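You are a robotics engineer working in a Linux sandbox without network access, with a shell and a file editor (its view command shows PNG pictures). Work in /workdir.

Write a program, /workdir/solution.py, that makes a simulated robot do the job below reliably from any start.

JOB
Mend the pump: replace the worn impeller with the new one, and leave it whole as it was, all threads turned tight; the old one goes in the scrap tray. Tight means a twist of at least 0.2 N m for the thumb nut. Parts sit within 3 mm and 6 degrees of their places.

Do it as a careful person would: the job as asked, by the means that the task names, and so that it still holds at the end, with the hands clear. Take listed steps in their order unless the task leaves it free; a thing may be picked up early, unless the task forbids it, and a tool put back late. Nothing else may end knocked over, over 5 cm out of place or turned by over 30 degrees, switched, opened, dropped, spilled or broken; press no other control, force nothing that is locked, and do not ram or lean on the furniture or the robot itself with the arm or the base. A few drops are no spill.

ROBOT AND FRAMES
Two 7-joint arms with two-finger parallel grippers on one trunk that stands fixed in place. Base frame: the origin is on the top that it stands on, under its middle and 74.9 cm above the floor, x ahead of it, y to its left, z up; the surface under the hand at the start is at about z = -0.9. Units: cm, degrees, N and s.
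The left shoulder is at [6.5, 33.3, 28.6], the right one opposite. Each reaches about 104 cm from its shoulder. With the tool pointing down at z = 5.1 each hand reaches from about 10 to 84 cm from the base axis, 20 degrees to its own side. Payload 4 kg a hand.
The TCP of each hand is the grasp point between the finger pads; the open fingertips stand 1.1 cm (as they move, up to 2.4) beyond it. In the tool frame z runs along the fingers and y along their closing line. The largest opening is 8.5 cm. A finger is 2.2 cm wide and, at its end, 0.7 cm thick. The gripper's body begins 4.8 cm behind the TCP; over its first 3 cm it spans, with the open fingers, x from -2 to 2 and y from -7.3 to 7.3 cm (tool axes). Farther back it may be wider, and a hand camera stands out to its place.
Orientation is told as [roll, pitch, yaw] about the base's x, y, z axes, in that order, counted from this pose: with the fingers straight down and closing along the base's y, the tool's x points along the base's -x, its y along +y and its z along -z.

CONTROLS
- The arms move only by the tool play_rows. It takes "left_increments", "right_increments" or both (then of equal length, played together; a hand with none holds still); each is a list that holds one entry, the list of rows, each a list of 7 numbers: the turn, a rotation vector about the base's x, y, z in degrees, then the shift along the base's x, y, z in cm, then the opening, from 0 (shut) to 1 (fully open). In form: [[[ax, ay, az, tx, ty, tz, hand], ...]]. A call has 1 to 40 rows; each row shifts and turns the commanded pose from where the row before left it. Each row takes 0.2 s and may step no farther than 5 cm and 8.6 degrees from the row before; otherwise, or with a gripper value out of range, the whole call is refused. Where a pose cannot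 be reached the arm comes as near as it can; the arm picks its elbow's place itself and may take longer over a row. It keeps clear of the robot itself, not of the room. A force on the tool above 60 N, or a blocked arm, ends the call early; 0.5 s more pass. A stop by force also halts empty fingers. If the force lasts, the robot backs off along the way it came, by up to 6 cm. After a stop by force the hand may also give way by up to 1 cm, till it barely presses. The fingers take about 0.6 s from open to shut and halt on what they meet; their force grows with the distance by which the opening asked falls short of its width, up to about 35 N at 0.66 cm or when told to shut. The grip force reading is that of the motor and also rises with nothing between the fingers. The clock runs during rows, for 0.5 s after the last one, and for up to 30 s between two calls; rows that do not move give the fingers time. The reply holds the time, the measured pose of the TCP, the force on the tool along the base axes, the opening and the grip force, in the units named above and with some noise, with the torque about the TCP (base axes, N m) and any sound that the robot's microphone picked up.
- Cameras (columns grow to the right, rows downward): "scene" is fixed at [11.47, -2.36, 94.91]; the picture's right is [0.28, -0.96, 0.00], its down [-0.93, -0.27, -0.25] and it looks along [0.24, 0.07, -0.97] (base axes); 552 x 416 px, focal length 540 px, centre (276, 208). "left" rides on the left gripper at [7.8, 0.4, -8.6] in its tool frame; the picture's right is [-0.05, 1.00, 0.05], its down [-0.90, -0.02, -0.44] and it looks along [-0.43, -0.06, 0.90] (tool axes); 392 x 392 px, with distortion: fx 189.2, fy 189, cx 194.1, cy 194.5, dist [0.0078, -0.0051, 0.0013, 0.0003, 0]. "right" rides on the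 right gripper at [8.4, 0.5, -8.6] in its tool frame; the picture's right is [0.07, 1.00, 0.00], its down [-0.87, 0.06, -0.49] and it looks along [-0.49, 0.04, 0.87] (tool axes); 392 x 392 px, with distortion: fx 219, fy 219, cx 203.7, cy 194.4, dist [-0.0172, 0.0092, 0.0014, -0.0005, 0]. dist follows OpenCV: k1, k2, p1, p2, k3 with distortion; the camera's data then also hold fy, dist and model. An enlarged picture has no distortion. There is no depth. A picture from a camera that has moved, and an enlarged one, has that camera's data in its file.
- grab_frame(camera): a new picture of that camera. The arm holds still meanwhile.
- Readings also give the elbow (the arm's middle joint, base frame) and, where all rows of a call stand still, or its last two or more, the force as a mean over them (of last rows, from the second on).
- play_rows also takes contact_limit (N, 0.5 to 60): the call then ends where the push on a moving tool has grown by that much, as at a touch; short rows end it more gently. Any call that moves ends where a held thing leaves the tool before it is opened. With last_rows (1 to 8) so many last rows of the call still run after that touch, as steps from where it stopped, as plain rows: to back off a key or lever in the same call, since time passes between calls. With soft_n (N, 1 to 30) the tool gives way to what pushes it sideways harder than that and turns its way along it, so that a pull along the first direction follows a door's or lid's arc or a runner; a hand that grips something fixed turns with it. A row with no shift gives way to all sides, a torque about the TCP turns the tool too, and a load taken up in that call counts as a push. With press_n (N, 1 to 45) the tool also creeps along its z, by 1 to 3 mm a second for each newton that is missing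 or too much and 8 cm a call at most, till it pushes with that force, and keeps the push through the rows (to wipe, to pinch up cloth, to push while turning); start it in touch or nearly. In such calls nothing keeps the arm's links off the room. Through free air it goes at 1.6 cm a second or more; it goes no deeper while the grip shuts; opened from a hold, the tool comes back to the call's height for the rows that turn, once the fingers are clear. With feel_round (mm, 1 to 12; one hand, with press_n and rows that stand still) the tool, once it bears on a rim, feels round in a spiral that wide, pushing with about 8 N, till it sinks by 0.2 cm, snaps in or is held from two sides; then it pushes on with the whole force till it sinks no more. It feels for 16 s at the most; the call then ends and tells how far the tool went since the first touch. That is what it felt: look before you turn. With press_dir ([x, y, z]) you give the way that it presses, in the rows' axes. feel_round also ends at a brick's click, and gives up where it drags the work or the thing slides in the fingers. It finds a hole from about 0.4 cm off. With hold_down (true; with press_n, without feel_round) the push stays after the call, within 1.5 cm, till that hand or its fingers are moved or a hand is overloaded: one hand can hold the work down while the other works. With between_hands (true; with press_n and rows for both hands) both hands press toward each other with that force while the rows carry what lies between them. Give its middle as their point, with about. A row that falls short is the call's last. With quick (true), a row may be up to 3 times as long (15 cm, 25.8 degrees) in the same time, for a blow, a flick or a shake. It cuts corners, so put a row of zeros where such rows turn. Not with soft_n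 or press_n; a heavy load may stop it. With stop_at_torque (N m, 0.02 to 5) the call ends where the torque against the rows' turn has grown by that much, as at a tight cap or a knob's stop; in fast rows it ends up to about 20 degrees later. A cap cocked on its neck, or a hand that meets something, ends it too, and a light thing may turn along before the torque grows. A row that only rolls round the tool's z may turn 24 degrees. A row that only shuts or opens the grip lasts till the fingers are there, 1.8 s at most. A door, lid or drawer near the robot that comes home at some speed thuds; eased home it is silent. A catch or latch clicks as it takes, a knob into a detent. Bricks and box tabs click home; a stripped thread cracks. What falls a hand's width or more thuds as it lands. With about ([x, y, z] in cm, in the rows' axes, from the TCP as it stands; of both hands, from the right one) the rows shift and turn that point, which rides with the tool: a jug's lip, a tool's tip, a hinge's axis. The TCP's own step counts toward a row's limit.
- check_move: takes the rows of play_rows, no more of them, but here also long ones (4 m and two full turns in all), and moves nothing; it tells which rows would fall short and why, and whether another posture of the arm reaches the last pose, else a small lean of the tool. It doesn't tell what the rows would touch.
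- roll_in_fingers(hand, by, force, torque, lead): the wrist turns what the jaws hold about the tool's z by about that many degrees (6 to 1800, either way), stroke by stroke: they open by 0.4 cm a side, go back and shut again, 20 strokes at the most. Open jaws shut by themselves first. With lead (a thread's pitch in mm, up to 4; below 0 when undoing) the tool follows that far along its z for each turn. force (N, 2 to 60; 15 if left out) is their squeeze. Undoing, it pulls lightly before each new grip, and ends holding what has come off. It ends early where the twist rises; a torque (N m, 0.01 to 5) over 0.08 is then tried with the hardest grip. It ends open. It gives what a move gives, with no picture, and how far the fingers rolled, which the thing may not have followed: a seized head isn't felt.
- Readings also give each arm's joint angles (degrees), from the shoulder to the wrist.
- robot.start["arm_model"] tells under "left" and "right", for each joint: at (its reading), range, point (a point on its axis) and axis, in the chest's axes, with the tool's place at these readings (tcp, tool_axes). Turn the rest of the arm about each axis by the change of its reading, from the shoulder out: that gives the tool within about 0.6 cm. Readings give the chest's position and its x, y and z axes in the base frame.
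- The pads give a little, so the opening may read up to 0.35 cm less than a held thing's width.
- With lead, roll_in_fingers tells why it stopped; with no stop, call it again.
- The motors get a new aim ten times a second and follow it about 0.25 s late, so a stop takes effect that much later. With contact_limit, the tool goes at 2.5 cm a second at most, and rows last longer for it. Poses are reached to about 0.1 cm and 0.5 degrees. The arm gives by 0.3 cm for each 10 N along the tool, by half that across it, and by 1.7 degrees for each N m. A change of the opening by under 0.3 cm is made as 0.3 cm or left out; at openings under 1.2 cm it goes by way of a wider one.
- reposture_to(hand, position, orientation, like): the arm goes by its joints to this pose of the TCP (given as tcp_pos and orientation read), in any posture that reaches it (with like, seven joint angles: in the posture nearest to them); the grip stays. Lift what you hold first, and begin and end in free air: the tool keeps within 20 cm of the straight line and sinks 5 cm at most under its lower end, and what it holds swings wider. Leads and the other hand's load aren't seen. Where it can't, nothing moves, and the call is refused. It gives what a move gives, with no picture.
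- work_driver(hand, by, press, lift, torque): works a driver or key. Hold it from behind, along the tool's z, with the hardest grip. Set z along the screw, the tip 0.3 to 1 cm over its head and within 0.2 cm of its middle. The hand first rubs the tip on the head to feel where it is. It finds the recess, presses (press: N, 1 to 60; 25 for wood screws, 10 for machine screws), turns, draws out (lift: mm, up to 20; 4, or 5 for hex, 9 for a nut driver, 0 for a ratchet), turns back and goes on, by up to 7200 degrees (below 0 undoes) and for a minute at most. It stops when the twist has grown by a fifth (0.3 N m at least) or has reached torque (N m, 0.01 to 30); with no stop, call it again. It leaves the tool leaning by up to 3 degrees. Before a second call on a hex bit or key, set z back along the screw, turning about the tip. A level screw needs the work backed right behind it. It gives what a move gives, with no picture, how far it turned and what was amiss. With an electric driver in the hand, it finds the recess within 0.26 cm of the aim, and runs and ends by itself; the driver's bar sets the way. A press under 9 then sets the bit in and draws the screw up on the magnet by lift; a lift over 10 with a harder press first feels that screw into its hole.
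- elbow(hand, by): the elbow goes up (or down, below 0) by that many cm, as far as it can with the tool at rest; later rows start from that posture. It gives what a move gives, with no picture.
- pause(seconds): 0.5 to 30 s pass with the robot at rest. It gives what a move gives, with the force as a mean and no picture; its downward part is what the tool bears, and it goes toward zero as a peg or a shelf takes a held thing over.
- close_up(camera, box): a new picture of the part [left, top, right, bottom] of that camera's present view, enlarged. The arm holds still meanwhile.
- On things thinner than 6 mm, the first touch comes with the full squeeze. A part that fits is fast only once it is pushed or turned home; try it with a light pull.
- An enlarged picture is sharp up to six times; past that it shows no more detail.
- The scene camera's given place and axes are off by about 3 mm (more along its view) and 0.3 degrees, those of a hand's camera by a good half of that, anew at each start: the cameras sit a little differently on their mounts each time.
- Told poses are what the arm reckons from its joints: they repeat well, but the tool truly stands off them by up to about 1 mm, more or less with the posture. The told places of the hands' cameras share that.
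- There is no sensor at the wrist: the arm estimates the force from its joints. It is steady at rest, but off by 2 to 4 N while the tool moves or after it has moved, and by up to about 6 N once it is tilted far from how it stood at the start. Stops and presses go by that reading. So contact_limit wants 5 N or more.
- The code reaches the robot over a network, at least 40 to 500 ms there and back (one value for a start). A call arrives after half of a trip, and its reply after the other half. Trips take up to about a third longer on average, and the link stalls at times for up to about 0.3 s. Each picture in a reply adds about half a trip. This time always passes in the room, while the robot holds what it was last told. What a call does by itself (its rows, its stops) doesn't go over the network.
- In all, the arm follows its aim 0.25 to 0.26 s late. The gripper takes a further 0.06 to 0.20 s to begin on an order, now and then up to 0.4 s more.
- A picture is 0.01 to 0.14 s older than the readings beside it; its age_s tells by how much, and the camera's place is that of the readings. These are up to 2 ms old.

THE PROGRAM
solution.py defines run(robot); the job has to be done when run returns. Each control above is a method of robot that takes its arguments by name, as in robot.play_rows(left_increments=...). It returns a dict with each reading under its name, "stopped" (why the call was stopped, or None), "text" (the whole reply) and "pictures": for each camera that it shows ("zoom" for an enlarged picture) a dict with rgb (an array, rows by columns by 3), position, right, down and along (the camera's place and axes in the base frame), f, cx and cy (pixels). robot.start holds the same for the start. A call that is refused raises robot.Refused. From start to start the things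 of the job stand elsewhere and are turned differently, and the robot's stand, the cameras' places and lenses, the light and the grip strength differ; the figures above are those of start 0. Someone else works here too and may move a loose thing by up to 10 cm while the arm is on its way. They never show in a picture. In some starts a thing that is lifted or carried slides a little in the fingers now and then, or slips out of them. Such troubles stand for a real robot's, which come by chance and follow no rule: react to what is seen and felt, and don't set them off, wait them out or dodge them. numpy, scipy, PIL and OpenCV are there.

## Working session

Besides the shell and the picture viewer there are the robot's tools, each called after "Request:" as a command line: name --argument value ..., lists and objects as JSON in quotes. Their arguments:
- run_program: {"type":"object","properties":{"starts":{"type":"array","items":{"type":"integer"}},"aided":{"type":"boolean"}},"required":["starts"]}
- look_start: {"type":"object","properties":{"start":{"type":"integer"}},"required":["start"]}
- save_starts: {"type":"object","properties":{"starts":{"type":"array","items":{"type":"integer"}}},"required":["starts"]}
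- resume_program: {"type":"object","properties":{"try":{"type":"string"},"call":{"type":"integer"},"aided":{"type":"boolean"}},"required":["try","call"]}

Start 0 reads:
t: 0.0
left_tcp_pos: [31.19, 20.94, 41.73]
left_orientation: [-0.1, 0.0, -0.1]
left_force: [0.0, 0.1, -0.1]
left_wrist_torque: [-0.01, 0.0, -0.01]
left_width: 8.5
left_grip_force: 0.1
left_joint angles: [59.6, -6.5, 29.8, 91.5, 3.2, 94.0, 150.4]
left_elbow: [4.3, 37.1, 70.39]
right_tcp_pos: [43.36, -15.27, 35.14]
right_orientation: [0.0, 0.0, 0.0]
right_force: [0.0, 0.0, 0.1]
right_wrist_torque: [0.01, 0.01, -0.01]
right_width: 8.5
right_grip_force: 0.0
right_joint angles: [-2.8, 17.8, -39.3, 81.3, 11.2, 84.9, 143.9]
right_elbow: [18.49, -34.3, 68.79]
chest position: [-0.02, 0.0, 28.58]
chest axes: [[1.0, 0.0002, 0.0], [-0.0002, 1.0, 0.0], [0.0, 0.0, 1.0]]
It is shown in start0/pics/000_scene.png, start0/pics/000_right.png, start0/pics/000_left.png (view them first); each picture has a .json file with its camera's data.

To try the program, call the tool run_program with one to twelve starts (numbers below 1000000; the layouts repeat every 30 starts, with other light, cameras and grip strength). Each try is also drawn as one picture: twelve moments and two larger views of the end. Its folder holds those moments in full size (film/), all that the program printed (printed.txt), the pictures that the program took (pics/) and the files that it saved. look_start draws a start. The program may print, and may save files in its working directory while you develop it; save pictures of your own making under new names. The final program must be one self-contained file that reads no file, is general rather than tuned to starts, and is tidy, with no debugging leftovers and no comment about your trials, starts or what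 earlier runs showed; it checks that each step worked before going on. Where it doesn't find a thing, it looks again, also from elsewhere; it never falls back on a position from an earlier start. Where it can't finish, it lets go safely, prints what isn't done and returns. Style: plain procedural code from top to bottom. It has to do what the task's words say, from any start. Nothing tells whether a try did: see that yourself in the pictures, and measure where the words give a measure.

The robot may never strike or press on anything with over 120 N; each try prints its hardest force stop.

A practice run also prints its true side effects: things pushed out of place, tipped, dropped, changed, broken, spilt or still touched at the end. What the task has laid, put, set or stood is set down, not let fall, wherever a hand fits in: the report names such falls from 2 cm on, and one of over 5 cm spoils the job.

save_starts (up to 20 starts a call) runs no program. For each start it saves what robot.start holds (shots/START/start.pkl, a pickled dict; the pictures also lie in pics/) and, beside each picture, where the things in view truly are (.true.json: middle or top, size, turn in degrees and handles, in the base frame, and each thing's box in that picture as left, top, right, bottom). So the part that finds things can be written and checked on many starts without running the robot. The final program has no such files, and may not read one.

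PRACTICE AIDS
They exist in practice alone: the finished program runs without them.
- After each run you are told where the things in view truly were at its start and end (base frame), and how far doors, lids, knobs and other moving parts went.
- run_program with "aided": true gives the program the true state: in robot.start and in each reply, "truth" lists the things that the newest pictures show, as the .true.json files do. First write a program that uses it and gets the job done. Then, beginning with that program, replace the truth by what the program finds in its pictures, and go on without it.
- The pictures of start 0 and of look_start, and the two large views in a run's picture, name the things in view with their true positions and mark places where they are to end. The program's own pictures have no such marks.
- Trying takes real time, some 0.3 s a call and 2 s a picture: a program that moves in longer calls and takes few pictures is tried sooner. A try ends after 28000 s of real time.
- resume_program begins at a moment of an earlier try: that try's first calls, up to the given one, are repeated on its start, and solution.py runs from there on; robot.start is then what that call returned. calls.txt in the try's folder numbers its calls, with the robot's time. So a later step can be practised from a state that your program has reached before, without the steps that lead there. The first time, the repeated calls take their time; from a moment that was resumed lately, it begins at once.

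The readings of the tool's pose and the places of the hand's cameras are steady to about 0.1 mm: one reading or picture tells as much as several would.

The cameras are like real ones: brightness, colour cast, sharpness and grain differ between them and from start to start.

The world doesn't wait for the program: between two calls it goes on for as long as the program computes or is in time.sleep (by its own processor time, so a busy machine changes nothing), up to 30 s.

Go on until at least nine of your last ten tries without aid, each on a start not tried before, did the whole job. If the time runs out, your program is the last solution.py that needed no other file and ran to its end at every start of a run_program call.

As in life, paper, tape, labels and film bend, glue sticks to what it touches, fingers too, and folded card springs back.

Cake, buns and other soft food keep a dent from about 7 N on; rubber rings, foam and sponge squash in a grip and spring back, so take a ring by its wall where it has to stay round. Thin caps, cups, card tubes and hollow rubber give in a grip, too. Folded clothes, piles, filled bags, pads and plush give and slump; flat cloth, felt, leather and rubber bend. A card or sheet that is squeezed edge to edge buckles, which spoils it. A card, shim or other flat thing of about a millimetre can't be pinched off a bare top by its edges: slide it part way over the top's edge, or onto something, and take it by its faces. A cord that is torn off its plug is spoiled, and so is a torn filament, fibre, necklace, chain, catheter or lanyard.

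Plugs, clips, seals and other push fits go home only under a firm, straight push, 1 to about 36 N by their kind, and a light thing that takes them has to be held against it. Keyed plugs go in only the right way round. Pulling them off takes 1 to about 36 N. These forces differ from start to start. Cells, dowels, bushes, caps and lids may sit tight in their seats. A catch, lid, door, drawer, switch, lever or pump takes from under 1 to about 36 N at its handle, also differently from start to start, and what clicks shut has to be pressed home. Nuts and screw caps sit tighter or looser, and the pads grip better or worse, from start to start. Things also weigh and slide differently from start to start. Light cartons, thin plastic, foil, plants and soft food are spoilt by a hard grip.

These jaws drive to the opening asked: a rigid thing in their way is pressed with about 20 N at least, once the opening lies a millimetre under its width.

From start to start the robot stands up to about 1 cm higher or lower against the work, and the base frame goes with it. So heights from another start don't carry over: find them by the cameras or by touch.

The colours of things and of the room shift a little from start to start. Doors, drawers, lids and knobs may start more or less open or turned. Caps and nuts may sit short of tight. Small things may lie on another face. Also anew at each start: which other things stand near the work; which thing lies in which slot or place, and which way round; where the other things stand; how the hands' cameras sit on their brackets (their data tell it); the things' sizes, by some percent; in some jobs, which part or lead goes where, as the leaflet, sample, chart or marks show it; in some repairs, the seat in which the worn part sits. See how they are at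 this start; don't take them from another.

```bash
cd /workdir && ls -laR . | head -50 && cat start0/pics/*.json
```

```text
.:
total 16
drwxr-xr-x  4 agent agent 4096 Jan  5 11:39 .
drwxr-xr-x 22 root  root  4096 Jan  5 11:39 ..
drwxr-xr-x  2 agent agent 4096 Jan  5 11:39 pics
drwxr-xr-x  3 agent agent 4096 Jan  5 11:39 start0

./pics:
total 8
drwxr-xr-x 2 agent agent 4096 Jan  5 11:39 .
drwxr-xr-x 4 agent agent 4096 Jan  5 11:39 ..

./start0:
total 12
drwxr-xr-x 3 agent agent 4096 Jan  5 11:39 .
drwxr-xr-x 4 agent agent 4096 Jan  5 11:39 ..
drwxr-xr-x 2 agent agent 4096 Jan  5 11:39 pics

./start0/pics:
total 828
drwxr-xr-x 2 agent agent   4096 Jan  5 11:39 .
drwxr-xr-x 3 agent agent   4096 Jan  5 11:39 ..
-rw-r--r-- 1 agent agent    275 Jan  1  1970 000_left.json
-rw-r--r-- 1 agent agent 213751 Jan  1  1970 000_left.png
-rw-r--r-- 1 agent agent    275 Jan  1  1970 000_right.json
-rw-r--r-- 1 agent agent 230931 Jan  1  1970 000_right.png
-rw-r--r-- 1 agent agent    193 Jan  1  1970 000_scene.json
-rw-r--r-- 1 agent agent 375785 Jan  1  1970 000_scene.png
{"position": [23.43, 21.21, 50.43], "right": [0.0495, 0.9975, -0.0509], "down": [0.8991, -0.0223, 0.4372], "along": [0.4349, -0.0674, -0.8979], "f": 189.2, "cx": 194.1, "cy": 194.5, "fy": 189.0, "dist": [0.0078, -0.0051, 0.0013, 0.0003, 0], "model": "radial", "age_s": 0.051}{"position": [34.92, -14.83, 43.77], "right": [-0.0742, 0.9972, 0.0001], "down": [0.8657, 0.0644, 0.4963], "along": [0.4949, 0.0369, -0.8681], "f": 219.0, "cx": 203.7, "cy": 194.4, "fy": 219.0, "dist": [-0.0172, 0.0092, 0.0014, -0.0005, 0], "model": "radial", "age_s": 0.029}{"position": [11.47, -2.36, 94.91], "right": [0.2809, -0.9597, 0.0], "down": [-0.9298, -0.2721, -0.248], "along": [0.238, 0.0697, -0.9688], "f": 539.9, "cx": 276.0, "cy": 208.0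, "age_s": 0.035}
```

View /workdir/start0/pics/000_scene.png

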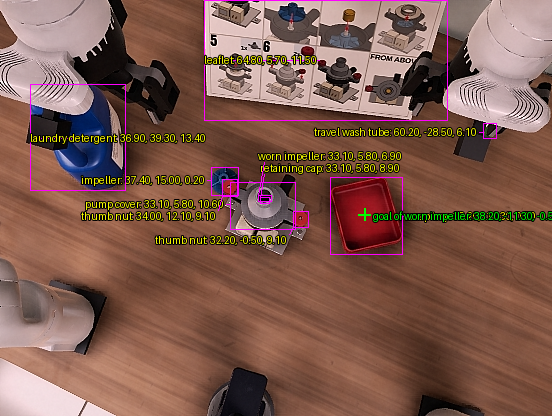

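View /workdir/start0/pics/000_right.png

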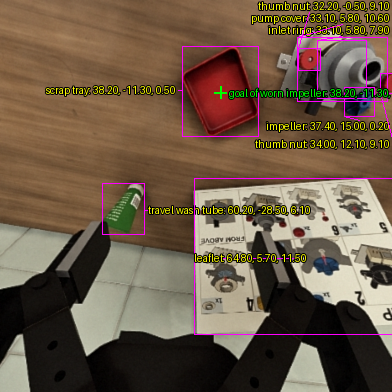

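View /workdir/start0/pics/000_left.png

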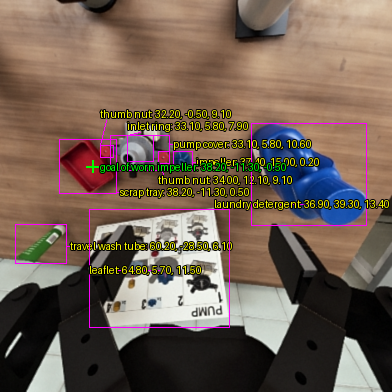

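Request:
save_starts --starts '[0,1,2,3,4,5,6,7,8,9,10,11,12,13,14,15,16,17,18,19]'

```text
shots/0: start.pkl, pics/000_scene.true.json, pics/000_right.true.json, pics/000_left.true.json
shots/1: start.pkl, pics/000_scene.true.json, pics/000_right.true.json, pics/000_left.true.json
shots/2: start.pkl, pics/000_scene.true.json, pics/000_right.true.json, pics/000_left.true.json
shots/3: start.pkl, pics/000_scene.true.json, pics/000_right.true.json, pics/000_left.true.json
shots/4: start.pkl, pics/000_scene.true.json, pics/000_right.true.json, pics/000_left.true.json
shots/5: start.pkl, pics/000_scene.true.json, pics/000_right.true.json, pics/000_left.true.json
shots/6: start.pkl, pics/000_scene.true.json, pics/000_right.true.json, pics/000_left.true.json
shots/7: start.pkl, pics/000_scene.true.json, pics/000_right.true.json, pics/000_left.true.json
shots/8: start.pkl, pics/000_scene.true.json, pics/000_right.true.json, pics/000_left.true.json
shots/9: start.pkl, pics/000_scene.true.json, pics/000_right.true.json, pics/000_left.true.json
shots/10: start.pkl, pics/000_scene.true.json, pics/000_right.true.json, pics/000_left.true.json
shots/11: start.pkl, pics/000_scene.true.json, pics/000_right.true.json, pics/000_left.true.json
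shots/12: start.pkl, pics/000_scene.true.json, pics/000_right.true.json, pics/000_left.true.json
shots/13: start.pkl, pics/000_scene.true.json, pics/000_right.true.json, pics/000_left.true.json
shots/14: start.pkl, pics/000_scene.true.json, pics/000_right.true.json, pics/000_left.true.json
shots/15: start.pkl, pics/000_scene.true.json, pics/000_right.true.json, pics/000_left.true.json
shots/16: start.pkl, pics/000_scene.true.json, pics/000_right.true.json, pics/000_left.true.json
shots/17: start.pkl, pics/000_scene.true.json, pics/000_right.true.json, pics/000_left.true.json
shots/18: start.pkl, pics/000_scene.true.json, pics/000_right.true.json, pics/000_left.true.json
shots/19: start.pkl, pics/000_scene.true.json, pics/000_right.true.json, pics/000_left.true.json
```

```bash
cd /workdir && ls -R shots | head -40; cat shots/0/pics/*scene*.true.json; nproc; free -g; python3 -c "import cv2, scipy, numpy; print(cv2.__version__, scipy.__version__, numpy.__version__)"; pip list 2>/dev/null
```

```text
shots:
0
1
10
11
12
13
14
15
16
17
18
19
2
3
4
5
6
7
8
9

shots/0:
pics
start.pkl

shots/0/pics:
000_left.json
000_left.png
000_left.true.json
000_right.json
000_right.png
000_right.true.json
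000_scene.json
000_scene.png
000_scene.true.json

shots/1:
pics
start.pkl
{"time_s": 0.0, "things": [{"name": "impeller", "centre": [37.4, 15.0, 0.2], "size": [5.0, 5.0, 2.2], "yaw": 132.0, "tilt": 0, "foot_top_z": [-0.9, 1.3], "box": [211, 167, 238, 195]}, {"name": "inlet ring", "centre": [33.1, 5.8, 7.9], "size": [7.9, 7.9, 2.0], "yaw": -98.0, "tilt": 0, "foot_top_z": [6.9, 8.9]}, {"name": "pump cover", "centre": [33.1, 5.8, 10.6], "size": [14.7, 7.9, 5.7], "yaw": -98.0, "tilt": 0, "foot_top_z": [7.8, 13.5], "box": [230, 182, 295, 229]}, {"name": "retaining cap", "centre": [33.1, 5.8, 8.9], "size": [1.8, 1.8, 1.5], "yaw": -98.0, "tilt": 0, "foot_top_z": [8.1, 9.6], "box": [260, 197, 269, 203]}, {"name": "thumb nut", "centre": [34.0, 12.1, 9.1], "size": [2.5, 2.5, 1.5], "yaw": -164.0, "tilt": 0, "foot_top_z": [8.3, 9.8], "box": [222, 179, 237, 196]}, {"name": "thumb nut", "centre": [32.2, -0.5, 9.1], "size": [2.5, 2.5, 1.5], "yaw": -168.0, "tilt": 0, "foot_top_z": [8.3, 9.8], "box": [293, 211, 308, 227]}, {"name": "worn impeller", "centre": [33.1, 5.8, 6.9], "size": [5.0, 5.0, 2.2], "yaw": -98.0, "tilt": 0, "foot_top_z": [5.8, 8.1], "box": [258, 195, 271, 201]}, {"name": "scrap", "top": [38.2, -11.3, -0.5], "size": [11.5, 9.7], "yaw": 29.0}, {"name": "scrap tray", "centre": [38.2, -11.3, 0.5], "size": [12.0, 10.3, 2.8], "yaw": 29.0, "tilt": 0, "foot_top_z": [-0.9, 1.9], "box": [330, 177, 402, 254]}, {"name": "travel wash tube", "centre": [60.2, -28.5, 6.1], "size": [4.9, 3.6, 14.0], "yaw": 70.0, "tilt": 0, "foot_top_z": [-0.9, 13.1], "box": [483, 123, 496, 138]}, {"name": "laundry detergent", "centre": [36.9, 39.3, 13.4], "size": [16.5, 9.2, 28.6], "yaw": -154.0, "tilt": 0, "foot_top_z": [-0.9, 27.7], "handles": [[30.9, 36.5, 15.3]], "box": [30, 84, 125, 190]}, {"name":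 "leaflet", "centre": [64.8, 5.7, 11.5], "size": [39.2, 18.0, 24.7], "yaw": -81.0, "tilt": 0, "foot_top_z": [-0.9, 23.8], "box": [204, 0, 447, 120]}]}2
               total        used        free      shared  buff/cache   available
Mem:               3           0           3           0           0           3
Swap:              0           0           0
4.12.0 1.16.1 2.3.5
```

Request:
save_starts --starts '[20,21,22,23,24,25,26,27,28,29]'

```text
shots/20: start.pkl, pics/000_scene.true.json, pics/000_right.true.json, pics/000_left.true.json
shots/21: start.pkl, pics/000_scene.true.json, pics/000_right.true.json, pics/000_left.true.json
shots/22: start.pkl, pics/000_scene.true.json, pics/000_right.true.json, pics/000_left.true.json
shots/23: start.pkl, pics/000_scene.true.json, pics/000_right.true.json, pics/000_left.true.json
shots/24: start.pkl, pics/000_scene.true.json, pics/000_right.true.json, pics/000_left.true.json
shots/25: start.pkl, pics/000_scene.true.json, pics/000_right.true.json, pics/000_left.true.json
shots/26: start.pkl, pics/000_scene.true.json, pics/000_right.true.json, pics/000_left.true.json
shots/27: start.pkl, pics/000_scene.true.json, pics/000_right.true.json, pics/000_left.true.json
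shots/28: start.pkl, pics/000_scene.true.json, pics/000_right.true.json, pics/000_left.true.json
shots/29: start.pkl, pics/000_scene.true.json, pics/000_right.true.json, pics/000_left.true.json
```

```bash
cd /workdir && cat > t.py <<'E'
import json,pickle,glob
import numpy as np, cv2
ims=[]
for s in range(30):
    th={}
    for c in ('scene','left','right'):
        for t in json.load(open(f'shots/{s}/pics/000_{c}.true.json'))['things']:
            th[(t['name'],tuple(t.get('centre',t.get('top'))))]=t
    print('--',s)
    for k,t in th.items():
        print('   ',k[0],k[1],t['size'],t['yaw'],t.get('tilt'),t.get('foot_top_z'))
    ims.append(cv2.imread(f'shots/{s}/pics/000_scene.png'))
for j in range(0,30,6):
    cv2.imwrite(f'm{j//6}.png',np.vstack([np.hstack(ims[j:j+3]),np.hstack(ims[j+3:j+6])]))
d=pickle.load(open('shots/0/start.pkl','rb'))
print({k:v for k,v in d.items() if k!='pictures'})
E
python3 t.py
```

```text
-- 0
    impeller (37.4, 15.0, 0.2) [5.0, 5.0, 2.2] 132.0 0 [-0.9, 1.3]
    inlet ring (33.1, 5.8, 7.9) [7.9, 7.9, 2.0] -98.0 0 [6.9, 8.9]
    pump cover (33.1, 5.8, 10.6) [14.7, 7.9, 5.7] -98.0 0 [7.8, 13.5]
    retaining cap (33.1, 5.8, 8.9) [1.8, 1.8, 1.5] -98.0 0 [8.1, 9.6]
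    thumb nut (34.0, 12.1, 9.1) [2.5, 2.5, 1.5] -164.0 0 [8.3, 9.8]
    thumb nut (32.2, -0.5, 9.1) [2.5, 2.5, 1.5] -168.0 0 [8.3, 9.8]
    worn impeller (33.1, 5.8, 6.9) [5.0, 5.0, 2.2] -98.0 0 [5.8, 8.1]
    scrap (38.2, -11.3, -0.5) [11.5, 9.7] 29.0 None None
    scrap tray (38.2, -11.3, 0.5) [12.0, 10.3, 2.8] 29.0 0 [-0.9, 1.9]
    travel wash tube (60.2, -28.5, 6.1) [4.9, 3.6, 14.0] 70.0 0 [-0.9, 13.1]
    laundry detergent (36.9, 39.3, 13.4) [16.5, 9.2, 28.6] -154.0 0 [-0.9, 27.7]
    leaflet (64.8, 5.7, 11.5) [39.2, 18.0, 24.7] -81.0 0 [-0.9, 23.8]
-- 1
    impeller (6.6, 14.9, 0.7) [5.1, 5.1, 2.3] 154.0 0 [-0.4, 1.8]
    inlet ring (20.1, 3.9, 8.5) [7.9, 7.9, 2.0] -60.0 0 [7.5, 9.5]
    pump cover (20.1, 3.9, 11.2) [14.8, 7.9, 5.8] -60.0 0 [8.3, 14.1]
    thumb nut (16.9, 9.4, 9.6) [2.5, 2.5, 1.5] -147.0 0 [8.9, 10.4]
    thumb nut (23.4, -1.7, 9.7) [2.5, 2.5, 1.5] 120.0 0 [9.0, 10.5]
    scrap (21.2, -18.8, 0.0) [12.2, 10.9] -47.0 None None
    leaflet (45.5, 9.9, 12.0) [39.3, 18.0, 24.8] -73.0 0 [-0.4, 24.4]
    laundry detergent (66.6, -27.4, 13.9) [16.5, 9.2, 28.6] -163.0 0 [-0.4, 28.2]
    hair mousse can (33.7, 42.4, 9.0) [5.4, 5.4, 19.0] 18.0 0 [-0.4, 18.5]
    silk wash bottle (34.2, -42.3, 11.0) [8.3, 5.2, 22.9] -126.0 0 [-0.4, 22.4]
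    scrap tray (21.2, -18.8, 1.0) [12.8, 11.5, 2.9] -47.0 0 [-0.4, 2.5]
-- 2
    impeller (15.5, 16.2, 0.5) [5.1, 5.1, 2.3] 72.0 0 [-0.6, 1.7]
    inlet ring (34.9, 6.2, 8.4) [8.0, 8.0, 2.0] -93.0 0 [7.4, 9.4]
    pump cover (34.9, 6.3, 11.2) [15.0, 8.0, 5.8] -93.0 0 [8.3, 14.1]
    thumb nut (35.3, 12.7, 9.5) [2.6, 2.6, 1.5] -93.0 0 [8.7, 10.3]
    thumb nut (34.5, -0.2, 9.7) [2.6, 2.6, 1.5] -150.0 0 [8.9, 10.4]
    scrap (33.4, -12.2, -0.2) [13.0, 10.1] -79.0 None None
    leaflet (58.4, 4.2, 11.7) [39.0, 17.9, 24.6] -108.0 0 [-0.6, 24.0]
    scrap tray (33.4, -12.2, 0.8) [13.6, 10.6, 2.9] -79.0 0 [-0.6, 2.3]
-- 3
    impeller (42.4, 23.5, 0.3) [5.5, 5.5, 2.4] 102.0 0 [-0.9, 1.5]
    inlet ring (34.5, 12.5, 8.6) [8.5, 8.5, 2.1] -88.0 0 [7.5, 9.7]
    pump cover (34.5, 12.5, 11.5) [15.9, 8.5, 6.2] -88.0 0 [8.4, 14.6]
    thumb nut (34.3, 19.4, 9.8) [2.7, 2.7, 1.6] -88.0 0 [8.9, 10.6]
    thumb nut (34.7, 5.6, 9.8) [2.7, 2.7, 1.6] -88.0 0 [8.9, 10.6]
    scrap (37.0, -7.4, -0.5) [13.2, 10.3] -179.0 None None
    scrap tray (37.0, -7.4, 0.6) [13.9, 10.9, 3.1] -179.0 0 [-0.9, 2.1]
    laundry detergent (68.2, 54.1, 13.4) [16.5, 9.2, 28.6] 13.0 0 [-0.9, 27.7]
    leaflet (67.2, 11.3, 11.8) [40.2, 18.4, 25.4] -82.0 0 [-0.9, 24.5]
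-- 4
    impeller (49.4, -6.9, 0.7) [5.5, 5.5, 2.5] 96.0 0 [-0.5, 2.0]
    inlet ring (56.7, 9.2, 9.2) [8.6, 8.6, 2.1] 13.0 0 [8.1, 10.3]
    pump cover (56.7, 9.2, 12.1) [16.0, 8.6, 6.2] 13.0 0 [9.0, 15.3]
    thumb nut (50.0, 7.7, 10.4) [2.8, 2.8, 1.6] 13.0 0 [9.5, 11.2]
    thumb nut (63.5, 10.7, 10.5) [2.8, 2.8, 1.6] -179.0 0 [9.7, 11.3]
    scrap (71.4, 12.2, -0.1) [11.5, 10.3] 0.0 None None
    leaflet (41.6, 30.6, 12.3) [40.4, 18.5, 25.5] 33.0 0 [-0.5, 25.0]
-- 5
    impeller (25.6, 30.5, 0.9) [5.1, 5.1, 2.3] 173.0 0 [-0.3, 2.0]
    inlet ring (30.3, 15.9, 8.6) [7.9, 7.9, 2.0] -83.0 0 [7.6, 9.6]
    pump cover (30.3, 15.9, 11.3) [14.8, 7.9, 5.7] -83.0 0 [8.5, 14.2]
    thumb nut (29.6, 22.3, 9.8) [2.5, 2.5, 1.5] 46.0 0 [9.1, 10.6]
    thumb nut (31.1, 9.6, 9.7) [2.5, 2.5, 1.5] -83.0 0 [8.9, 10.4]
    scrap (20.0, 1.9, 0.1) [11.7, 10.7] 37.0 None None
    leaflet (62.3, 14.0, 13.4) [43.3, 19.9, 27.4] -94.0 0 [-0.3, 27.1]
    scrap tray (20.0, 1.9, 1.1) [12.3, 11.4, 2.8] 37.0 0 [-0.3, 2.6]
    laundry detergent (34.1, -27.2, 14.0) [16.5, 9.2, 28.6] -9.0 0 [-0.3, 28.4]
-- 6
    impeller (26.6, 22.0, 0.4) [5.2, 5.2, 2.3] 100.0 0 [-0.7, 1.6]
    inlet ring (27.3, 2.5, 8.3) [8.0, 8.0, 2.0] -104.0 0 [7.3, 9.3]
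    pump cover (27.3, 2.5, 11.1) [15.0, 8.0, 5.8] -104.0 0 [8.1, 14.0]
    retaining cap (27.3, 2.5, 9.3) [1.8, 1.8, 1.5] -104.0 0 [8.5, 10.0]
    thumb nut (28.8, 8.8, 9.5) [2.6, 2.6, 1.5] 64.0 0 [8.8, 10.3]
    thumb nut (25.8, -3.8, 9.5) [2.6, 2.6, 1.5] -124.0 0 [8.7, 10.2]
    worn impeller (27.3, 2.5, 7.3) [5.2, 5.2, 2.3] -104.0 0 [6.1, 8.4]
    scrap (11.3, -7.8, -0.3) [11.6, 9.7] -121.0 None None
    travel wash tube (38.8, -18.0, 6.3) [4.9, 3.6, 14.0] -167.0 0 [-0.7, 13.3]
    leaflet (57.3, -5.1, 11.5) [38.8, 17.8, 24.5] -92.0 0 [-0.7, 23.8]
    scrap tray (11.3, -7.8, 0.9) [12.2, 10.3, 3.2] -121.0 0 [-0.7, 2.4]
    bathroom spray (53.6, -41.5, 12.8) [11.1, 5.8, 27.0] 139.0 0 [-0.7, 26.2]
-- 7
    impeller (37.2, 15.5, 0.9) [5.5, 5.5, 2.5] -141.0 0 [-0.3, 2.1]
    inlet ring (29.0, 5.4, 9.4) [8.6, 8.6, 2.2] -100.0 0 [8.3, 10.4]
    pump cover (29.0, 5.4, 12.3) [16.1, 8.6, 6.3] -100.0 0 [9.2, 15.5]
    thumb nut (30.2, 12.2, 10.6) [2.8, 2.8, 1.6] -151.0 0 [9.8, 11.4]
    thumb nut (27.8, -1.5, 10.7) [2.8, 2.8, 1.6] 114.0 0 [9.9, 11.5]
    scrap (35.4, -14.0, 0.1) [13.1, 10.8] -165.0 None None
    scrap tray (35.4, -14.0, 1.1) [13.7, 11.4, 2.9] -165.0 0 [-0.3, 2.6]
    leaflet (60.4, 1.7, 13.2) [42.8, 19.6, 27.0] -99.0 0 [-0.3, 26.7]
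-- 8
    impeller (25.9, 13.3, 1.0) [5.4, 5.4, 2.4] -100.0 0 [-0.2, 2.2]
    inlet ring (30.5, -1.9, 9.2) [8.4, 8.4, 2.1] -99.0 0 [8.1, 10.2]
    pump cover (30.5, -1.9, 12.1) [15.7, 8.4, 6.1] -99.0 0 [9.0, 15.1]
    retaining cap (30.5, -1.9, 10.2) [1.9, 1.9, 1.6] -99.0 0 [9.4, 11.0]
    thumb nut (31.6, 4.8, 10.5) [2.7, 2.7, 1.6] 127.0 0 [9.7, 11.3]
    thumb nut (29.4, -8.7, 10.5) [2.7, 2.7, 1.6] 33.0 0 [9.7, 11.3]
    worn impeller (30.5, -1.9, 8.1) [5.4, 5.4, 2.4] -99.0 0 [6.9, 9.3]
    scrap (34.3, -19.6, 0.2) [12.9, 10.1] -88.0 None None
    linen spray can (43.2, 9.2, 9.6) [5.6, 5.6, 19.6] 117.0 0 [-0.2, 19.4]
    laundry detergent (44.2, 33.2, 14.1) [16.5, 9.2, 28.6] 4.0 0 [-0.2, 28.4]
    leaflet (58.2, -15.4, 13.0) [42.0, 19.3, 26.6] -107.0 0 [-0.2, 26.3]
    scrap tray (34.3, -19.6, 1.4) [13.5, 10.7, 3.2] -88.0 0 [-0.2, 3.0]
-- 9
    impeller (24.0, 20.0, 1.1) [5.4, 5.4, 2.4] 73.0 0 [-0.1, 2.3]
    inlet ring (32.7, 10.6, 9.3) [8.4, 8.4, 2.1] -78.0 0 [8.3, 10.4]
    pump cover (32.7, 10.6, 12.2) [15.7, 8.4, 6.1] -78.0 0 [9.2, 15.3]
    thumb nut (31.2, 17.3, 10.5) [2.7, 2.7, 1.6] 27.0 0 [9.7, 11.3]
    thumb nut (34.1, 4.0, 10.5) [2.7, 2.7, 1.6] 52.0 0 [9.7, 11.3]
    scrap (40.2, -5.2, 0.2) [12.8, 11.1] -93.0 None None
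    heel balm tube (34.7, 42.2, 6.9) [4.9, 3.6, 14.0] -106.0 0 [-0.1, 13.9]
    scrap tray (40.2, -5.2, 1.3) [13.4, 11.7, 2.9] -93.0 0 [-0.1, 2.7]
    leaflet (60.1, 9.7, 13.4) [43.0, 19.7, 27.2] -78.0 0 [-0.1, 27.0]
-- 10
    impeller (35.7, 12.3, 0.9) [5.0, 5.0, 2.2] -30.0 0 [-0.2, 2.1]
    inlet ring (27.3, 7.3, 8.6) [7.8, 7.8, 1.9] -79.0 0 [7.6, 9.5]
    pump cover (27.3, 7.3, 11.2) [14.5, 7.8, 5.6] -79.0 0 [8.4, 14.1]
    thumb nut (26.1, 13.5, 9.7) [2.5, 2.5, 1.5] 129.0 0 [8.9, 10.4]
    thumb nut (28.5, 1.2, 9.8) [2.5, 2.5, 1.5] 160.0 0 [9.0, 10.5]
    scrap (35.2, -10.2, 0.2) [12.0, 9.9] -74.0 None None
    leaflet (55.7, 3.4, 14.0) [44.9, 20.6, 28.4] -81.0 0 [-0.2, 28.2]
    scrap tray (35.2, -10.2, 1.3) [12.6, 10.5, 3.0] -74.0 0 [-0.2, 2.8]
    small spray bottle (35.7, -39.5, 11.1) [9.9, 5.2, 22.5] -96.0 0 [-0.2, 22.3]
-- 11
    impeller (21.0, 7.2, 0.8) [5.6, 5.6, 2.5] 167.0 0 [-0.4, 2.1]
    inlet ring (27.8, 16.2, 9.4) [8.8, 8.8, 2.2] -79.0 0 [8.3, 10.5]
    pump cover (27.8, 16.2, 12.4) [16.4, 8.8, 6.4] -79.0 0 [9.3, 15.6]
    retaining cap (27.8, 16.2, 10.5) [2.0, 2.0, 1.7] -79.0 0 [9.7, 11.3]
    thumb nut (26.4, 23.1, 10.6) [2.8, 2.8, 1.7] -79.0 0 [9.8, 11.4]
    thumb nut (29.2, 9.2, 10.6) [2.8, 2.8, 1.7] 6.0 0 [9.8, 11.5]
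    worn impeller (27.8, 16.2, 8.3) [5.6, 5.6, 2.5] -79.0 0 [7.1, 9.6]
    scrap (36.3, -14.7, -0.1) [13.4, 9.7] -78.0 None None
    silk wash bottle (59.0, -5.0, 11.0) [8.3, 5.2, 22.9] -164.0 0 [-0.4, 22.4]
    hair mousse can (33.4, 37.6, 9.0) [5.4, 5.4, 19.0] 129.0 0 [-0.4, 18.5]
    scrap tray (36.3, -14.7, 1.0) [14.0, 10.2, 2.8] -78.0 0 [-0.4, 2.4]
    leaflet (58.6, 30.6, 13.9) [45.4, 20.8, 28.7] -75.0 0 [-0.4, 28.2]
-- 12
    impeller (14.1, 20.8, 1.1) [5.4, 5.4, 2.4] 133.0 0 [-0.1, 2.3]
    inlet ring (25.7, 2.6, 9.3) [8.3, 8.3, 2.1] -82.0 0 [8.2, 10.3]
    pump cover (25.7, 2.5, 12.1) [15.6, 8.3, 6.1] -82.0 0 [9.1, 15.2]
    retaining cap (25.7, 2.6, 10.3) [1.9, 1.9, 1.6] -82.0 0 [9.5, 11.1]
    thumb nut (24.8, 9.2, 10.5) [2.7, 2.7, 1.6] 176.0 0 [9.7, 11.3]
    thumb nut (26.6, -4.1, 10.4) [2.7, 2.7, 1.6] -82.0 0 [9.6, 11.2]
    worn impeller (25.7, 2.6, 8.2) [5.4, 5.4, 2.4] -82.0 0 [7.0, 9.4]
    scrap (23.3, -13.5, 0.3) [11.8, 10.1] 166.0 None None
    washing powder box (47.6, 34.4, 11.6) [19.0, 9.8, 23.5] -63.0 0 [-0.1, 23.4]
    leaflet (58.5, -4.7, 12.2) [39.0, 17.9, 24.6] -63.0 0 [-0.1, 24.5]
-- 13
    impeller (28.3, 31.4, 0.9) [5.2, 5.2, 2.3] 115.0 0 [-0.3, 2.0]
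    inlet ring (31.8, 1.6, 8.9) [8.2, 8.2, 2.0] -99.0 0 [7.9, 9.9]
    pump cover (31.8, 1.6, 11.7) [15.3, 8.2, 5.9] -99.0 0 [8.7, 14.7]
    thumb nut (32.9, 8.2, 10.1) [2.6, 2.6, 1.6] 27.0 0 [9.3, 10.9]
    thumb nut (30.8, -4.9, 10.0) [2.6, 2.6, 1.6] -99.0 0 [9.2, 10.8]
    scrap (22.7, -27.0, 0.1) [13.3, 11.1] -94.0 None None
    leaflet (59.3, -8.3, 13.9) [45.0, 20.7, 28.5] -111.0 0 [-0.3, 28.1]
    scrap tray (22.7, -27.0, 1.1) [13.9, 11.8, 2.8] -94.0 0 [-0.3, 2.5]
-- 14
    impeller (13.0, 17.8, 0.8) [5.7, 5.7, 2.5] -12.0 0 [-0.4, 2.1]
    inlet ring (24.5, 1.2, 9.5) [8.8, 8.8, 2.2] -98.0 0 [8.4, 10.6]
    pump cover (24.5, 1.2, 12.5) [16.5, 8.8, 6.4] -98.0 0 [9.3, 15.7]
    retaining cap (24.5, 1.2, 10.6) [2.0, 2.0, 1.7] -98.0 0 [9.7, 11.4]
    thumb nut (25.5, 8.3, 10.7) [2.8, 2.8, 1.7] -98.0 0 [9.8, 11.5]
    thumb nut (23.5, -5.9, 10.7) [2.8, 2.8, 1.7] 131.0 0 [9.9, 11.6]
    worn impeller (24.5, 1.2, 8.4) [5.7, 5.7, 2.5] -98.0 0 [7.1, 9.6]
    scrap (13.3, -20.3, 0.0) [11.9, 10.9] -80.0 None None
    leaflet (48.4, -4.0, 12.5) [41.1, 18.8, 26.0] -107.0 0 [-0.4, 25.5]
    washing powder box (55.3, 37.4, 11.3) [19.0, 9.8, 23.5] -126.0 0 [-0.4, 23.1]
-- 15
    impeller (23.7, 22.3, 1.1) [5.5, 5.5, 2.5] 139.0 0 [-0.2, 2.3]
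    inlet ring (31.5, 8.5, 9.5) [8.6, 8.6, 2.2] -95.0 0 [8.4, 10.6]
    pump cover (31.5, 8.5, 12.5) [16.1, 8.6, 6.3] -95.0 0 [9.4, 15.6]
    retaining cap (31.5, 8.5, 10.6) [1.9, 1.9, 1.6] -95.0 0 [9.8, 11.4]
    thumb nut (32.2, 15.5, 10.7) [2.8, 2.8, 1.6] -95.0 0 [9.9, 11.5]
    thumb nut (30.9, 1.6, 10.7) [2.8, 2.8, 1.6] -95.0 0 [9.9, 11.5]
    worn impeller (31.5, 8.5, 8.4) [5.5, 5.5, 2.5] -95.0 0 [7.2, 9.7]
    scrap (31.3, -7.8, 0.2) [12.4, 10.9] -33.0 None None
    scrap tray (31.3, -7.8, 1.4) [13.0, 11.5, 3.1] -33.0 0 [-0.2, 3.0]
    leaflet (60.9, 15.9, 14.0) [44.9, 20.6, 28.4] -85.0 0 [-0.2, 28.2]
-- 16
    impeller (29.0, 14.8, 0.6) [5.3, 5.3, 2.4] -87.0 0 [-0.6, 1.8]
    inlet ring (37.1, 10.4, 8.8) [8.3, 8.3, 2.1] -101.0 0 [7.7, 9.8]
    pump cover (37.1, 10.4, 11.6) [15.5, 8.3, 6.0] -101.0 0 [8.6, 14.6]
    thumb nut (38.4, 17.0, 9.9) [2.7, 2.7, 1.6] -101.0 0 [9.1, 10.7]
    thumb nut (35.8, 3.8, 9.9) [2.7, 2.7, 1.6] -101.0 0 [9.1, 10.7]
    scrap (25.6, -16.4, -0.2) [12.0, 10.6] -102.0 None None
    small spray bottle (48.7, 38.5, 10.7) [9.9, 5.2, 22.5] -164.0 0 [-0.6, 21.9]
    leaflet (58.9, 6.7, 12.2) [40.4, 18.5, 25.5] -119.0 0 [-0.6, 25.0]
    scrap tray (25.6, -16.4, 1.0) [12.6, 11.2, 3.1] -102.0 0 [-0.6, 2.5]
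    hair mousse can (69.5, 39.7, 8.9) [5.4, 5.4, 19.0] 22.0 0 [-0.6, 18.4]
-- 17
    impeller (25.3, -3.9, 0.9) [5.3, 5.3, 2.4] -35.0 0 [-0.3, 2.1]
    inlet ring (35.3, -0.4, 9.0) [8.3, 8.3, 2.1] -95.0 0 [8.0, 10.0]
    pump cover (35.3, -0.4, 11.9) [15.5, 8.3, 6.0] -95.0 0 [8.9, 14.9]
    thumb nut (35.9, 6.2, 10.3) [2.7, 2.7, 1.6] 6.0 0 [9.5, 11.1]
    thumb nut (34.7, -7.1, 10.1) [2.7, 2.7, 1.6] -95.0 0 [9.3, 10.9]
    scrap (36.9, -28.2, 0.1) [13.3, 10.0] -119.0 None None
    hair mousse can (46.7, 23.8, 9.2) [5.4, 5.4, 19.0] 62.0 0 [-0.3, 18.6]
    scrap tray (36.9, -28.2, 1.3) [14.0, 10.6, 3.2] -119.0 0 [-0.3, 2.9]
    leaflet (65.7, -7.0, 12.7) [41.1, 18.9, 26.0] -89.0 0 [-0.3, 25.7]
    travel wash tube (39.4, -49.8, 6.7) [4.9, 3.6, 14.0] -152.0 0 [-0.3, 13.7]
-- 18
    impeller (31.5, 25.0, 0.7) [5.4, 5.4, 2.4] -115.0 0 [-0.5, 1.9]
    inlet ring (32.5, 11.8, 9.0) [8.5, 8.5, 2.1] -90.0 0 [7.9, 10.1]
    pump cover (32.5, 11.8, 11.9) [15.8, 8.5, 6.1] -90.0 0 [8.8, 15.0]
    thumb nut (32.5, 18.6, 10.2) [2.7, 2.7, 1.6] -130.0 0 [9.4, 11.0]
    thumb nut (32.5, 4.9, 10.2) [2.7, 2.7, 1.6] 13.0 0 [9.4, 11.0]
    scrap (31.5, -18.7, -0.1) [11.9, 9.9] -108.0 None None
    leaflet (58.2, 12.1, 12.3) [40.5, 18.6, 25.6] -111.0 0 [-0.5, 25.0]
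    scrap tray (31.5, -18.7, 1.0) [12.4, 10.4, 3.0] -108.0 0 [-0.5, 2.4]
-- 19
    impeller (26.9, 24.7, 1.0) [5.5, 5.5, 2.4] 148.0 0 [-0.2, 2.3]
    inlet ring (30.5, -2.7, 9.4) [8.5, 8.5, 2.1] -80.0 0 [8.3, 10.5]
    pump cover (30.5, -2.7, 12.4) [16.0, 8.5, 6.2] -80.0 0 [9.3, 15.5]
    retaining cap (30.5, -2.7, 10.5) [1.9, 1.9, 1.6] -80.0 0 [9.6, 11.3]
    thumb nut (29.3, 4.1, 10.6) [2.7, 2.7, 1.6] -80.0 0 [9.8, 11.4]
    thumb nut (31.6, -9.5, 10.6) [2.7, 2.7, 1.6] -80.0 0 [9.8, 11.4]
    worn impeller (30.5, -2.7, 8.3) [5.5, 5.5, 2.4] -80.0 0 [7.1, 9.6]
    scrap (41.2, -21.0, 0.2) [13.0, 9.9] 45.0 None None
    leaflet (61.0, -5.9, 14.0) [45.1, 20.7, 28.5] -74.0 0 [-0.2, 28.3]
    scrap tray (41.2, -21.0, 1.3) [13.6, 10.4, 3.0] 45.0 0 [-0.2, 2.9]
-- 20
    impeller (14.1, 9.4, 0.7) [5.7, 5.7, 2.5] -36.0 0 [-0.6, 2.0]
    inlet ring (26.7, -2.4, 9.5) [8.9, 8.9, 2.2] -104.0 0 [8.3, 10.6]
    pump cover (26.7, -2.4, 12.5) [16.7, 8.9, 6.5] -104.0 0 [9.3, 15.8]
    retaining cap (26.7, -2.4, 10.6) [2.0, 2.0, 1.7] -104.0 0 [9.7, 11.4]
    thumb nut (28.4, 4.6, 10.8) [2.9, 2.9, 1.7] -63.0 0 [9.9, 11.6]
    thumb nut (24.9, -9.4, 10.7) [2.9, 2.9, 1.7] 43.0 0 [9.9, 11.6]
    worn impeller (26.7, -2.4, 8.3) [5.7, 5.7, 2.5] -104.0 0 [7.1, 9.6]
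    scrap (20.1, -21.8, -0.2) [11.5, 11.2] 159.0 None None
    small spray bottle (29.1, 17.6, 10.7) [9.9, 5.2, 22.5] 78.0 0 [-0.6, 21.9]
    leaflet (51.5, 1.3, 13.7) [45.2, 20.7, 28.6] -93.0 0 [-0.6, 28.0]
    scrap tray (20.1, -21.8, 1.0) [12.0, 11.8, 3.1] 159.0 0 [-0.6, 2.6]
-- 21
    impeller (18.7, 20.4, 1.0) [5.8, 5.8, 2.6] -73.0 0 [-0.3, 2.3]
    inlet ring (34.1, 15.5, 9.8) [9.0, 9.0, 2.2] -83.0 0 [8.7, 11.0]
    pump cover (34.1, 15.5, 12.9) [16.8, 9.0, 6.5] -83.0 0 [9.7, 16.2]
    thumb nut (33.2, 22.7, 11.2) [2.9, 2.9, 1.7] -37.0 0 [10.3, 12.0]
    thumb nut (34.9, 8.3, 11.1) [2.9, 2.9, 1.7] 3.0 0 [10.2, 11.9]
    scrap (33.2, -5.4, 0.1) [12.0, 9.6] -117.0 None None
    leaflet (54.6, 14.5, 13.1) [42.2, 19.4, 26.7] -79.0 0 [-0.3, 26.4]
    scrap tray (33.2, -5.4, 1.2) [12.5, 10.2, 2.9] -117.0 0 [-0.3, 2.6]
    linen spray can (63.1, -21.4, 9.5) [5.6, 5.6, 19.6] -157.0 0 [-0.3, 19.3]
-- 22
    impeller (31.7, 17.4, 1.1) [5.7, 5.7, 2.5] 146.0 0 [-0.1, 2.4]
    inlet ring (26.7, 4.1, 9.8) [8.8, 8.8, 2.2] -83.0 0 [8.7, 10.9]
    pump cover (26.7, 4.1, 12.8) [16.5, 8.8, 6.4] -83.0 0 [9.6, 16.0]
    thumb nut (25.8, 11.2, 11.0) [2.8, 2.8, 1.7] -83.0 0 [10.1, 11.8]
    thumb nut (27.5, -3.0, 11.0) [2.8, 2.8, 1.7] -83.0 0 [10.1, 11.8]
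    scrap (25.5, -14.5, 0.3) [12.4, 10.1] 170.0 None None
    leaflet (55.1, 11.8, 12.6) [40.3, 18.5, 25.5] -78.0 0 [-0.1, 25.3]
    hair mousse can (35.4, 43.6, 9.3) [5.4, 5.4, 19.0] -157.0 0 [-0.1, 18.8]
    scrap tray (25.5, -14.5, 1.5) [13.0, 10.7, 3.2] 170.0 0 [-0.1, 3.1]
-- 23
    impeller (39.4, 22.0, 0.9) [5.3, 5.3, 2.4] -75.0 0 [-0.3, 2.1]
    inlet ring (36.5, 0.4, 9.0) [8.3, 8.3, 2.1] -100.0 0 [8.0, 10.0]
    pump cover (36.5, 0.4, 11.8) [15.5, 8.3, 6.0] -100.0 0 [8.8, 14.8]
    thumb nut (37.7, 7.0, 10.2) [2.7, 2.7, 1.6] 91.0 0 [9.4, 11.0]
    thumb nut (35.4, -6.2, 10.3) [2.7, 2.7, 1.6] -19.0 0 [9.6, 11.1]
    scrap (18.6, -5.6, 0.1) [13.1, 10.7] -162.0 None None
    washing powder box (57.0, 40.4, 11.4) [19.0, 9.8, 23.5] -44.0 0 [-0.3, 23.2]
    silk wash bottle (42.0, -32.6, 11.1) [8.3, 5.2, 22.9] 179.0 0 [-0.3, 22.5]
    leaflet (60.8, -2.3, 14.0) [45.2, 20.7, 28.5] -103.0 0 [-0.3, 28.2]
    scrap tray (18.6, -5.6, 1.2) [13.8, 11.3, 3.0] -162.0 0 [-0.3, 2.7]
-- 24
    impeller (21.8, 28.2, 0.2) [5.1, 5.1, 2.2] 52.0 0 [-0.9, 1.3]
    inlet ring (33.1, 3.5, 8.0) [7.9, 7.9, 2.0] -79.0 0 [7.0, 8.9]
    pump cover (33.1, 3.5, 10.7) [14.7, 7.9, 5.7] -79.0 0 [7.8, 13.5]
    thumb nut (31.9, 9.8, 9.0) [2.5, 2.5, 1.5] -79.0 0 [8.3, 9.8]
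    thumb nut (34.3, -2.7, 9.2) [2.5, 2.5, 1.5] 63.0 0 [8.4, 9.9]
    scrap (46.9, -18.7, -0.5) [12.7, 10.2] -54.0 None None
    travel wash tube (41.5, 31.4, 6.1) [4.9, 3.6, 14.0] -81.0 0 [-0.9, 13.1]
    leaflet (65.4, 13.3, 11.5) [39.3, 18.0, 24.8] -86.0 0 [-0.9, 23.9]
    scrap tray (46.9, -18.7, 0.5) [13.4, 10.8, 2.9] -54.0 0 [-0.9, 2.0]
-- 25
    impeller (37.4, 21.3, 1.1) [5.1, 5.1, 2.3] -159.0 0 [0.0, 2.3]
    inlet ring (33.6, 3.6, 8.9) [8.0, 8.0, 2.0] -97.0 0 [7.9, 9.9]
    pump cover (33.6, 3.6, 11.7) [14.9, 8.0, 5.8] -97.0 0 [8.8, 14.6]
    thumb nut (34.5, 10.0, 10.0) [2.6, 2.6, 1.5] -97.0 0 [9.3, 10.8]
    thumb nut (32.8, -2.8, 10.1) [2.6, 2.6, 1.5] 6.0 0 [9.3, 10.8]
    worn impeller (33.6, 3.6, 7.9) [5.1, 5.1, 2.3] -97.0 0 [6.8, 9.1]
    scrap (26.7, -17.6, 0.4) [13.2, 10.4] -94.0 None None
    scrap tray (26.7, -17.6, 1.5) [13.8, 11.0, 3.0] -94.0 0 [0.0, 2.9]
    leaflet (63.9, -0.5, 12.6) [39.8, 18.3, 25.2] -101.0 0 [0.0, 25.1]
-- 26
    impeller (12.5, 8.0, 0.8) [5.5, 5.5, 2.4] -159.0 0 [-0.4, 2.0]
    inlet ring (28.6, 3.7, 9.1) [8.5, 8.5, 2.1] -87.0 0 [8.1, 10.2]
    pump cover (28.6, 3.7, 12.1) [15.9, 8.5, 6.2] -87.0 0 [9.0, 15.2]
    retaining cap (28.6, 3.7, 10.2) [1.9, 1.9, 1.6] -87.0 0 [9.4, 11.0]
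    thumb nut (28.2, 10.6, 10.5) [2.7, 2.7, 1.6] -96.0 0 [9.7, 11.3]
    thumb nut (29.0, -3.1, 10.4) [2.7, 2.7, 1.6] -14.0 0 [9.6, 11.2]
    worn impeller (28.6, 3.7, 8.1) [5.5, 5.5, 2.4] -87.0 0 [6.9, 9.3]
    scrap (22.3, -22.2, 0.0) [13.0, 11.1] -93.0 None None
    linen spray can (40.2, -17.1, 9.4) [5.6, 5.6, 19.6] -138.0 0 [-0.4, 19.2]
    leaflet (60.3, 3.7, 13.6) [44.6, 20.4, 28.2] -74.0 0 [-0.4, 27.7]
    scrap tray (22.3, -22.2, 1.2) [13.6, 11.8, 3.2] -93.0 0 [-0.4, 2.8]
-- 27
    impeller (44.9, 1.7, 0.9) [5.4, 5.4, 2.4] 150.0 0 [-0.3, 2.1]
    inlet ring (61.7, 5.4, 9.1) [8.4, 8.4, 2.1] 3.0 0 [8.0, 10.1]
    pump cover (61.7, 5.4, 12.0) [15.7, 8.4, 6.1] 3.0 0 [8.9, 15.0]
    thumb nut (54.9, 5.0, 10.2) [2.7, 2.7, 1.6] 3.0 0 [9.4, 11.0]
    thumb nut (68.5, 5.8, 10.3) [2.7, 2.7, 1.6] -27.0 0 [9.5, 11.1]
    scrap (96.0, -4.3, 0.1) [12.2, 11.2] 4.0 None None
    leaflet (58.9, 30.6, 12.4) [40.2, 18.4, 25.4] 7.0 0 [-0.3, 25.0]
    laundry detergent (31.6, -21.6, 14.0) [16.5, 9.2, 28.6] -170.0 0 [-0.3, 28.3]
-- 28
    impeller (63.7, -4.6, 0.3) [5.1, 5.1, 2.3] 98.0 0 [-0.8, 1.5]
    inlet ring (47.5, -5.6, 8.1) [7.9, 7.9, 2.0] 167.0 0 [7.1, 9.1]
    pump cover (47.5, -5.6, 10.9) [14.8, 7.9, 5.8] 167.0 0 [8.0, 13.8]
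    thumb nut (53.7, -7.0, 9.2) [2.5, 2.5, 1.5] 167.0 0 [8.5, 10.0]
    thumb nut (41.2, -4.2, 9.3) [2.5, 2.5, 1.5] 119.0 0 [8.5, 10.1]
    scrap (16.7, 7.4, -0.4) [12.1, 9.8] 138.0 None None
    leaflet (42.2, -30.7, 13.3) [44.6, 20.5, 28.2] -175.0 0 [-0.8, 27.4]
    laundry detergent (83.4, -21.9, 13.5) [16.5, 9.2, 28.6] -127.0 0 [-0.8, 27.9]
-- 29
    impeller (20.7, 3.7, 0.6) [5.2, 5.2, 2.3] -62.0 0 [-0.6, 1.7]
    inlet ring (32.7, -3.1, 8.4) [8.0, 8.0, 2.0] -100.0 0 [7.4, 9.4]
    pump cover (32.7, -3.1, 11.2) [15.0, 8.0, 5.8] -100.0 0 [8.3, 14.1]
    thumb nut (33.9, 3.3, 9.7) [2.6, 2.6, 1.5] 157.0 0 [8.9, 10.5]
    thumb nut (31.6, -9.4, 9.6) [2.6, 2.6, 1.5] 106.0 0 [8.8, 10.3]
    scrap (27.6, -21.2, -0.2) [12.1, 10.5] -100.0 None None
    laundry detergent (58.3, 30.0, 13.7) [16.5, 9.2, 28.6] 153.0 0 [-0.6, 28.1]
    leaflet (50.8, -13.0, 11.9) [39.4, 18.1, 24.9] -101.0 0 [-0.6, 24.3]
    scrap tray (27.6, -21.2, 0.9) [12.7, 11.1, 2.9] -100.0 0 [-0.6, 2.4]
{'stopped': None, 'text': 't: 0.0\nleft_tcp_pos: [31.19, 20.94, 41.73]\nleft_orientation: [-0.1, 0.0, -0.1]\nleft_force: [0.0, 0.1, -0.1]\nleft_wrist_torque: [-0.01, 0.0, -0.01]\nleft_width: 8.5\nleft_grip_force: 0.1\nleft_joint angles: [59.6, -6.5, 29.8, 91.5, 3.2, 94.0, 150.4]\nleft_elbow: [4.3, 37.1, 70.39]\nright_tcp_pos: [43.36, -15.27, 35.14]\nright_orientation: [0.0, 0.0, 0.0]\nright_force: [0.0, 0.0, 0.1]\nright_wrist_torque: [0.01, 0.01, -0.01]\nright_width: 8.5\nright_grip_force: 0.0\nright_joint angles: [-2.8, 17.8, -39.3, 81.3, 11.2, 84.9, 143.9]\nright_elbow: [18.49, -34.3, 68.79]\nchest position: [-0.02, 0.0, 28.58]\nchest axes: [[1.0, 0.0002, 0.0], [-0.0002, 1.0, 0.0], [0.0, 0.0, 1.0]]', 't': 0.0, 'left_tcp_pos': [31.19, 20.94, 41.73], 'left_orientation': [-0.1, 0.0, -0.1], 'left_force': [0.0,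 0.1, -0.1], 'left_wrist_torque': [-0.01, 0.0, -0.01], 'left_width': 8.5, 'left_grip_force': 0.1, 'left_joint angles': [59.6, -6.5, 29.8, 91.5, 3.2, 94.0, 150.4], 'left_elbow': [4.3, 37.1, 70.39], 'right_tcp_pos': [43.36, -15.27, 35.14], 'right_orientation': [0.0, 0.0, 0.0], 'right_force': [0.0, 0.0, 0.1], 'right_wrist_torque': [0.01, 0.01, -0.01], 'right_width': 8.5, 'right_grip_force': 0.0, 'right_joint angles': [-2.8, 17.8, -39.3, 81.3, 11.2, 84.9, 143.9], 'right_elbow': [18.49, -34.3, 68.79], 'chest position': [-0.02, 0.0, 28.58], 'chest axes': [[1.0, 0.0002, 0.0], [-0.0002, 1.0, 0.0], [0.0, 0.0, 1.0]], 'arm_model': {'left': {'at': [59.59, -6.46, 29.77, 91.52, 3.15, 94.01, 150.35], 'range': [[-175.0, 175.0], [-126.0, 126.0], [-175.0, 175.0], [2.0, 145.0], [-175.0, 175.0], [-117.0, 117.0], [-175.0, 175.0]], 'point': [[6.0, 33.0, -12.83], [6.46, 33.27, 0.0], [5.81, 35.64, 20.91], [4.3, 37.13, 41.85], [22.03, 26.26, 43.37], [31.19, 21.0, 44.12], [31.2, 20.96, 27.38]], 'axis': [[0.0, 0.0, -1.0], [0.8624, 0.5062, 0.0], [-0.057, 0.0971, 0.9936], [0.4989, 0.8648, -0.0559], [0.866, -0.495, 0.0713], [0.4963, 0.8682, -0.001], [0.0007, -0.0016, -1.0]], 'slides': [False, False, False, False, False, False, False], 'tcp': [31.21, 20.94, 13.17], 'tool_axes': [[-1.0, 0.0019, -0.0007], [0.0019, 1.0, -0.0016], [0.0007, -0.0016, -1.0]]}, 'right': {'at': [-2.8, 17.83, -39.29, 81.26, 11.2, 84.86, 143.86], 'range': [[-175.0, 175.0], [-126.0, 126.0], [-175.0, 175.0], [2.0, 145.0], [-175.0, 175.0], [-117.0, 117.0], [-175.0, 175.0]], 'point': [[6.0, -33.0, -12.83], [5.97, -33.54, 0.0], [12.38, -34.49, 20.03], [18.45, -34.29, 40.18], [34.86, -21.54, 38.44], [43.37, -15.31, 37.49], [43.36, -15.29, 20.74]], 'axis': [[0.0, 0.0, 1.0], [0.0489, 0.9988, 0.0], [-0.3059, 0.015, -0.952], [-0.5642, 0.8025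, 0.1939], [-0.8045, -0.5872, 0.0896], [-0.5896, 0.8077, 0.0004], [0.0002, -0.0004, 1.0]], 'slides': [False, False, False, False, False, False, False], 'tcp': [43.36, -15.28, 6.54], 'tool_axes': [[-1.0, 0.0003, 0.0002], [0.0003, 1.0, 0.0004], [-0.0002, 0.0004, -1.0]]}}}
```

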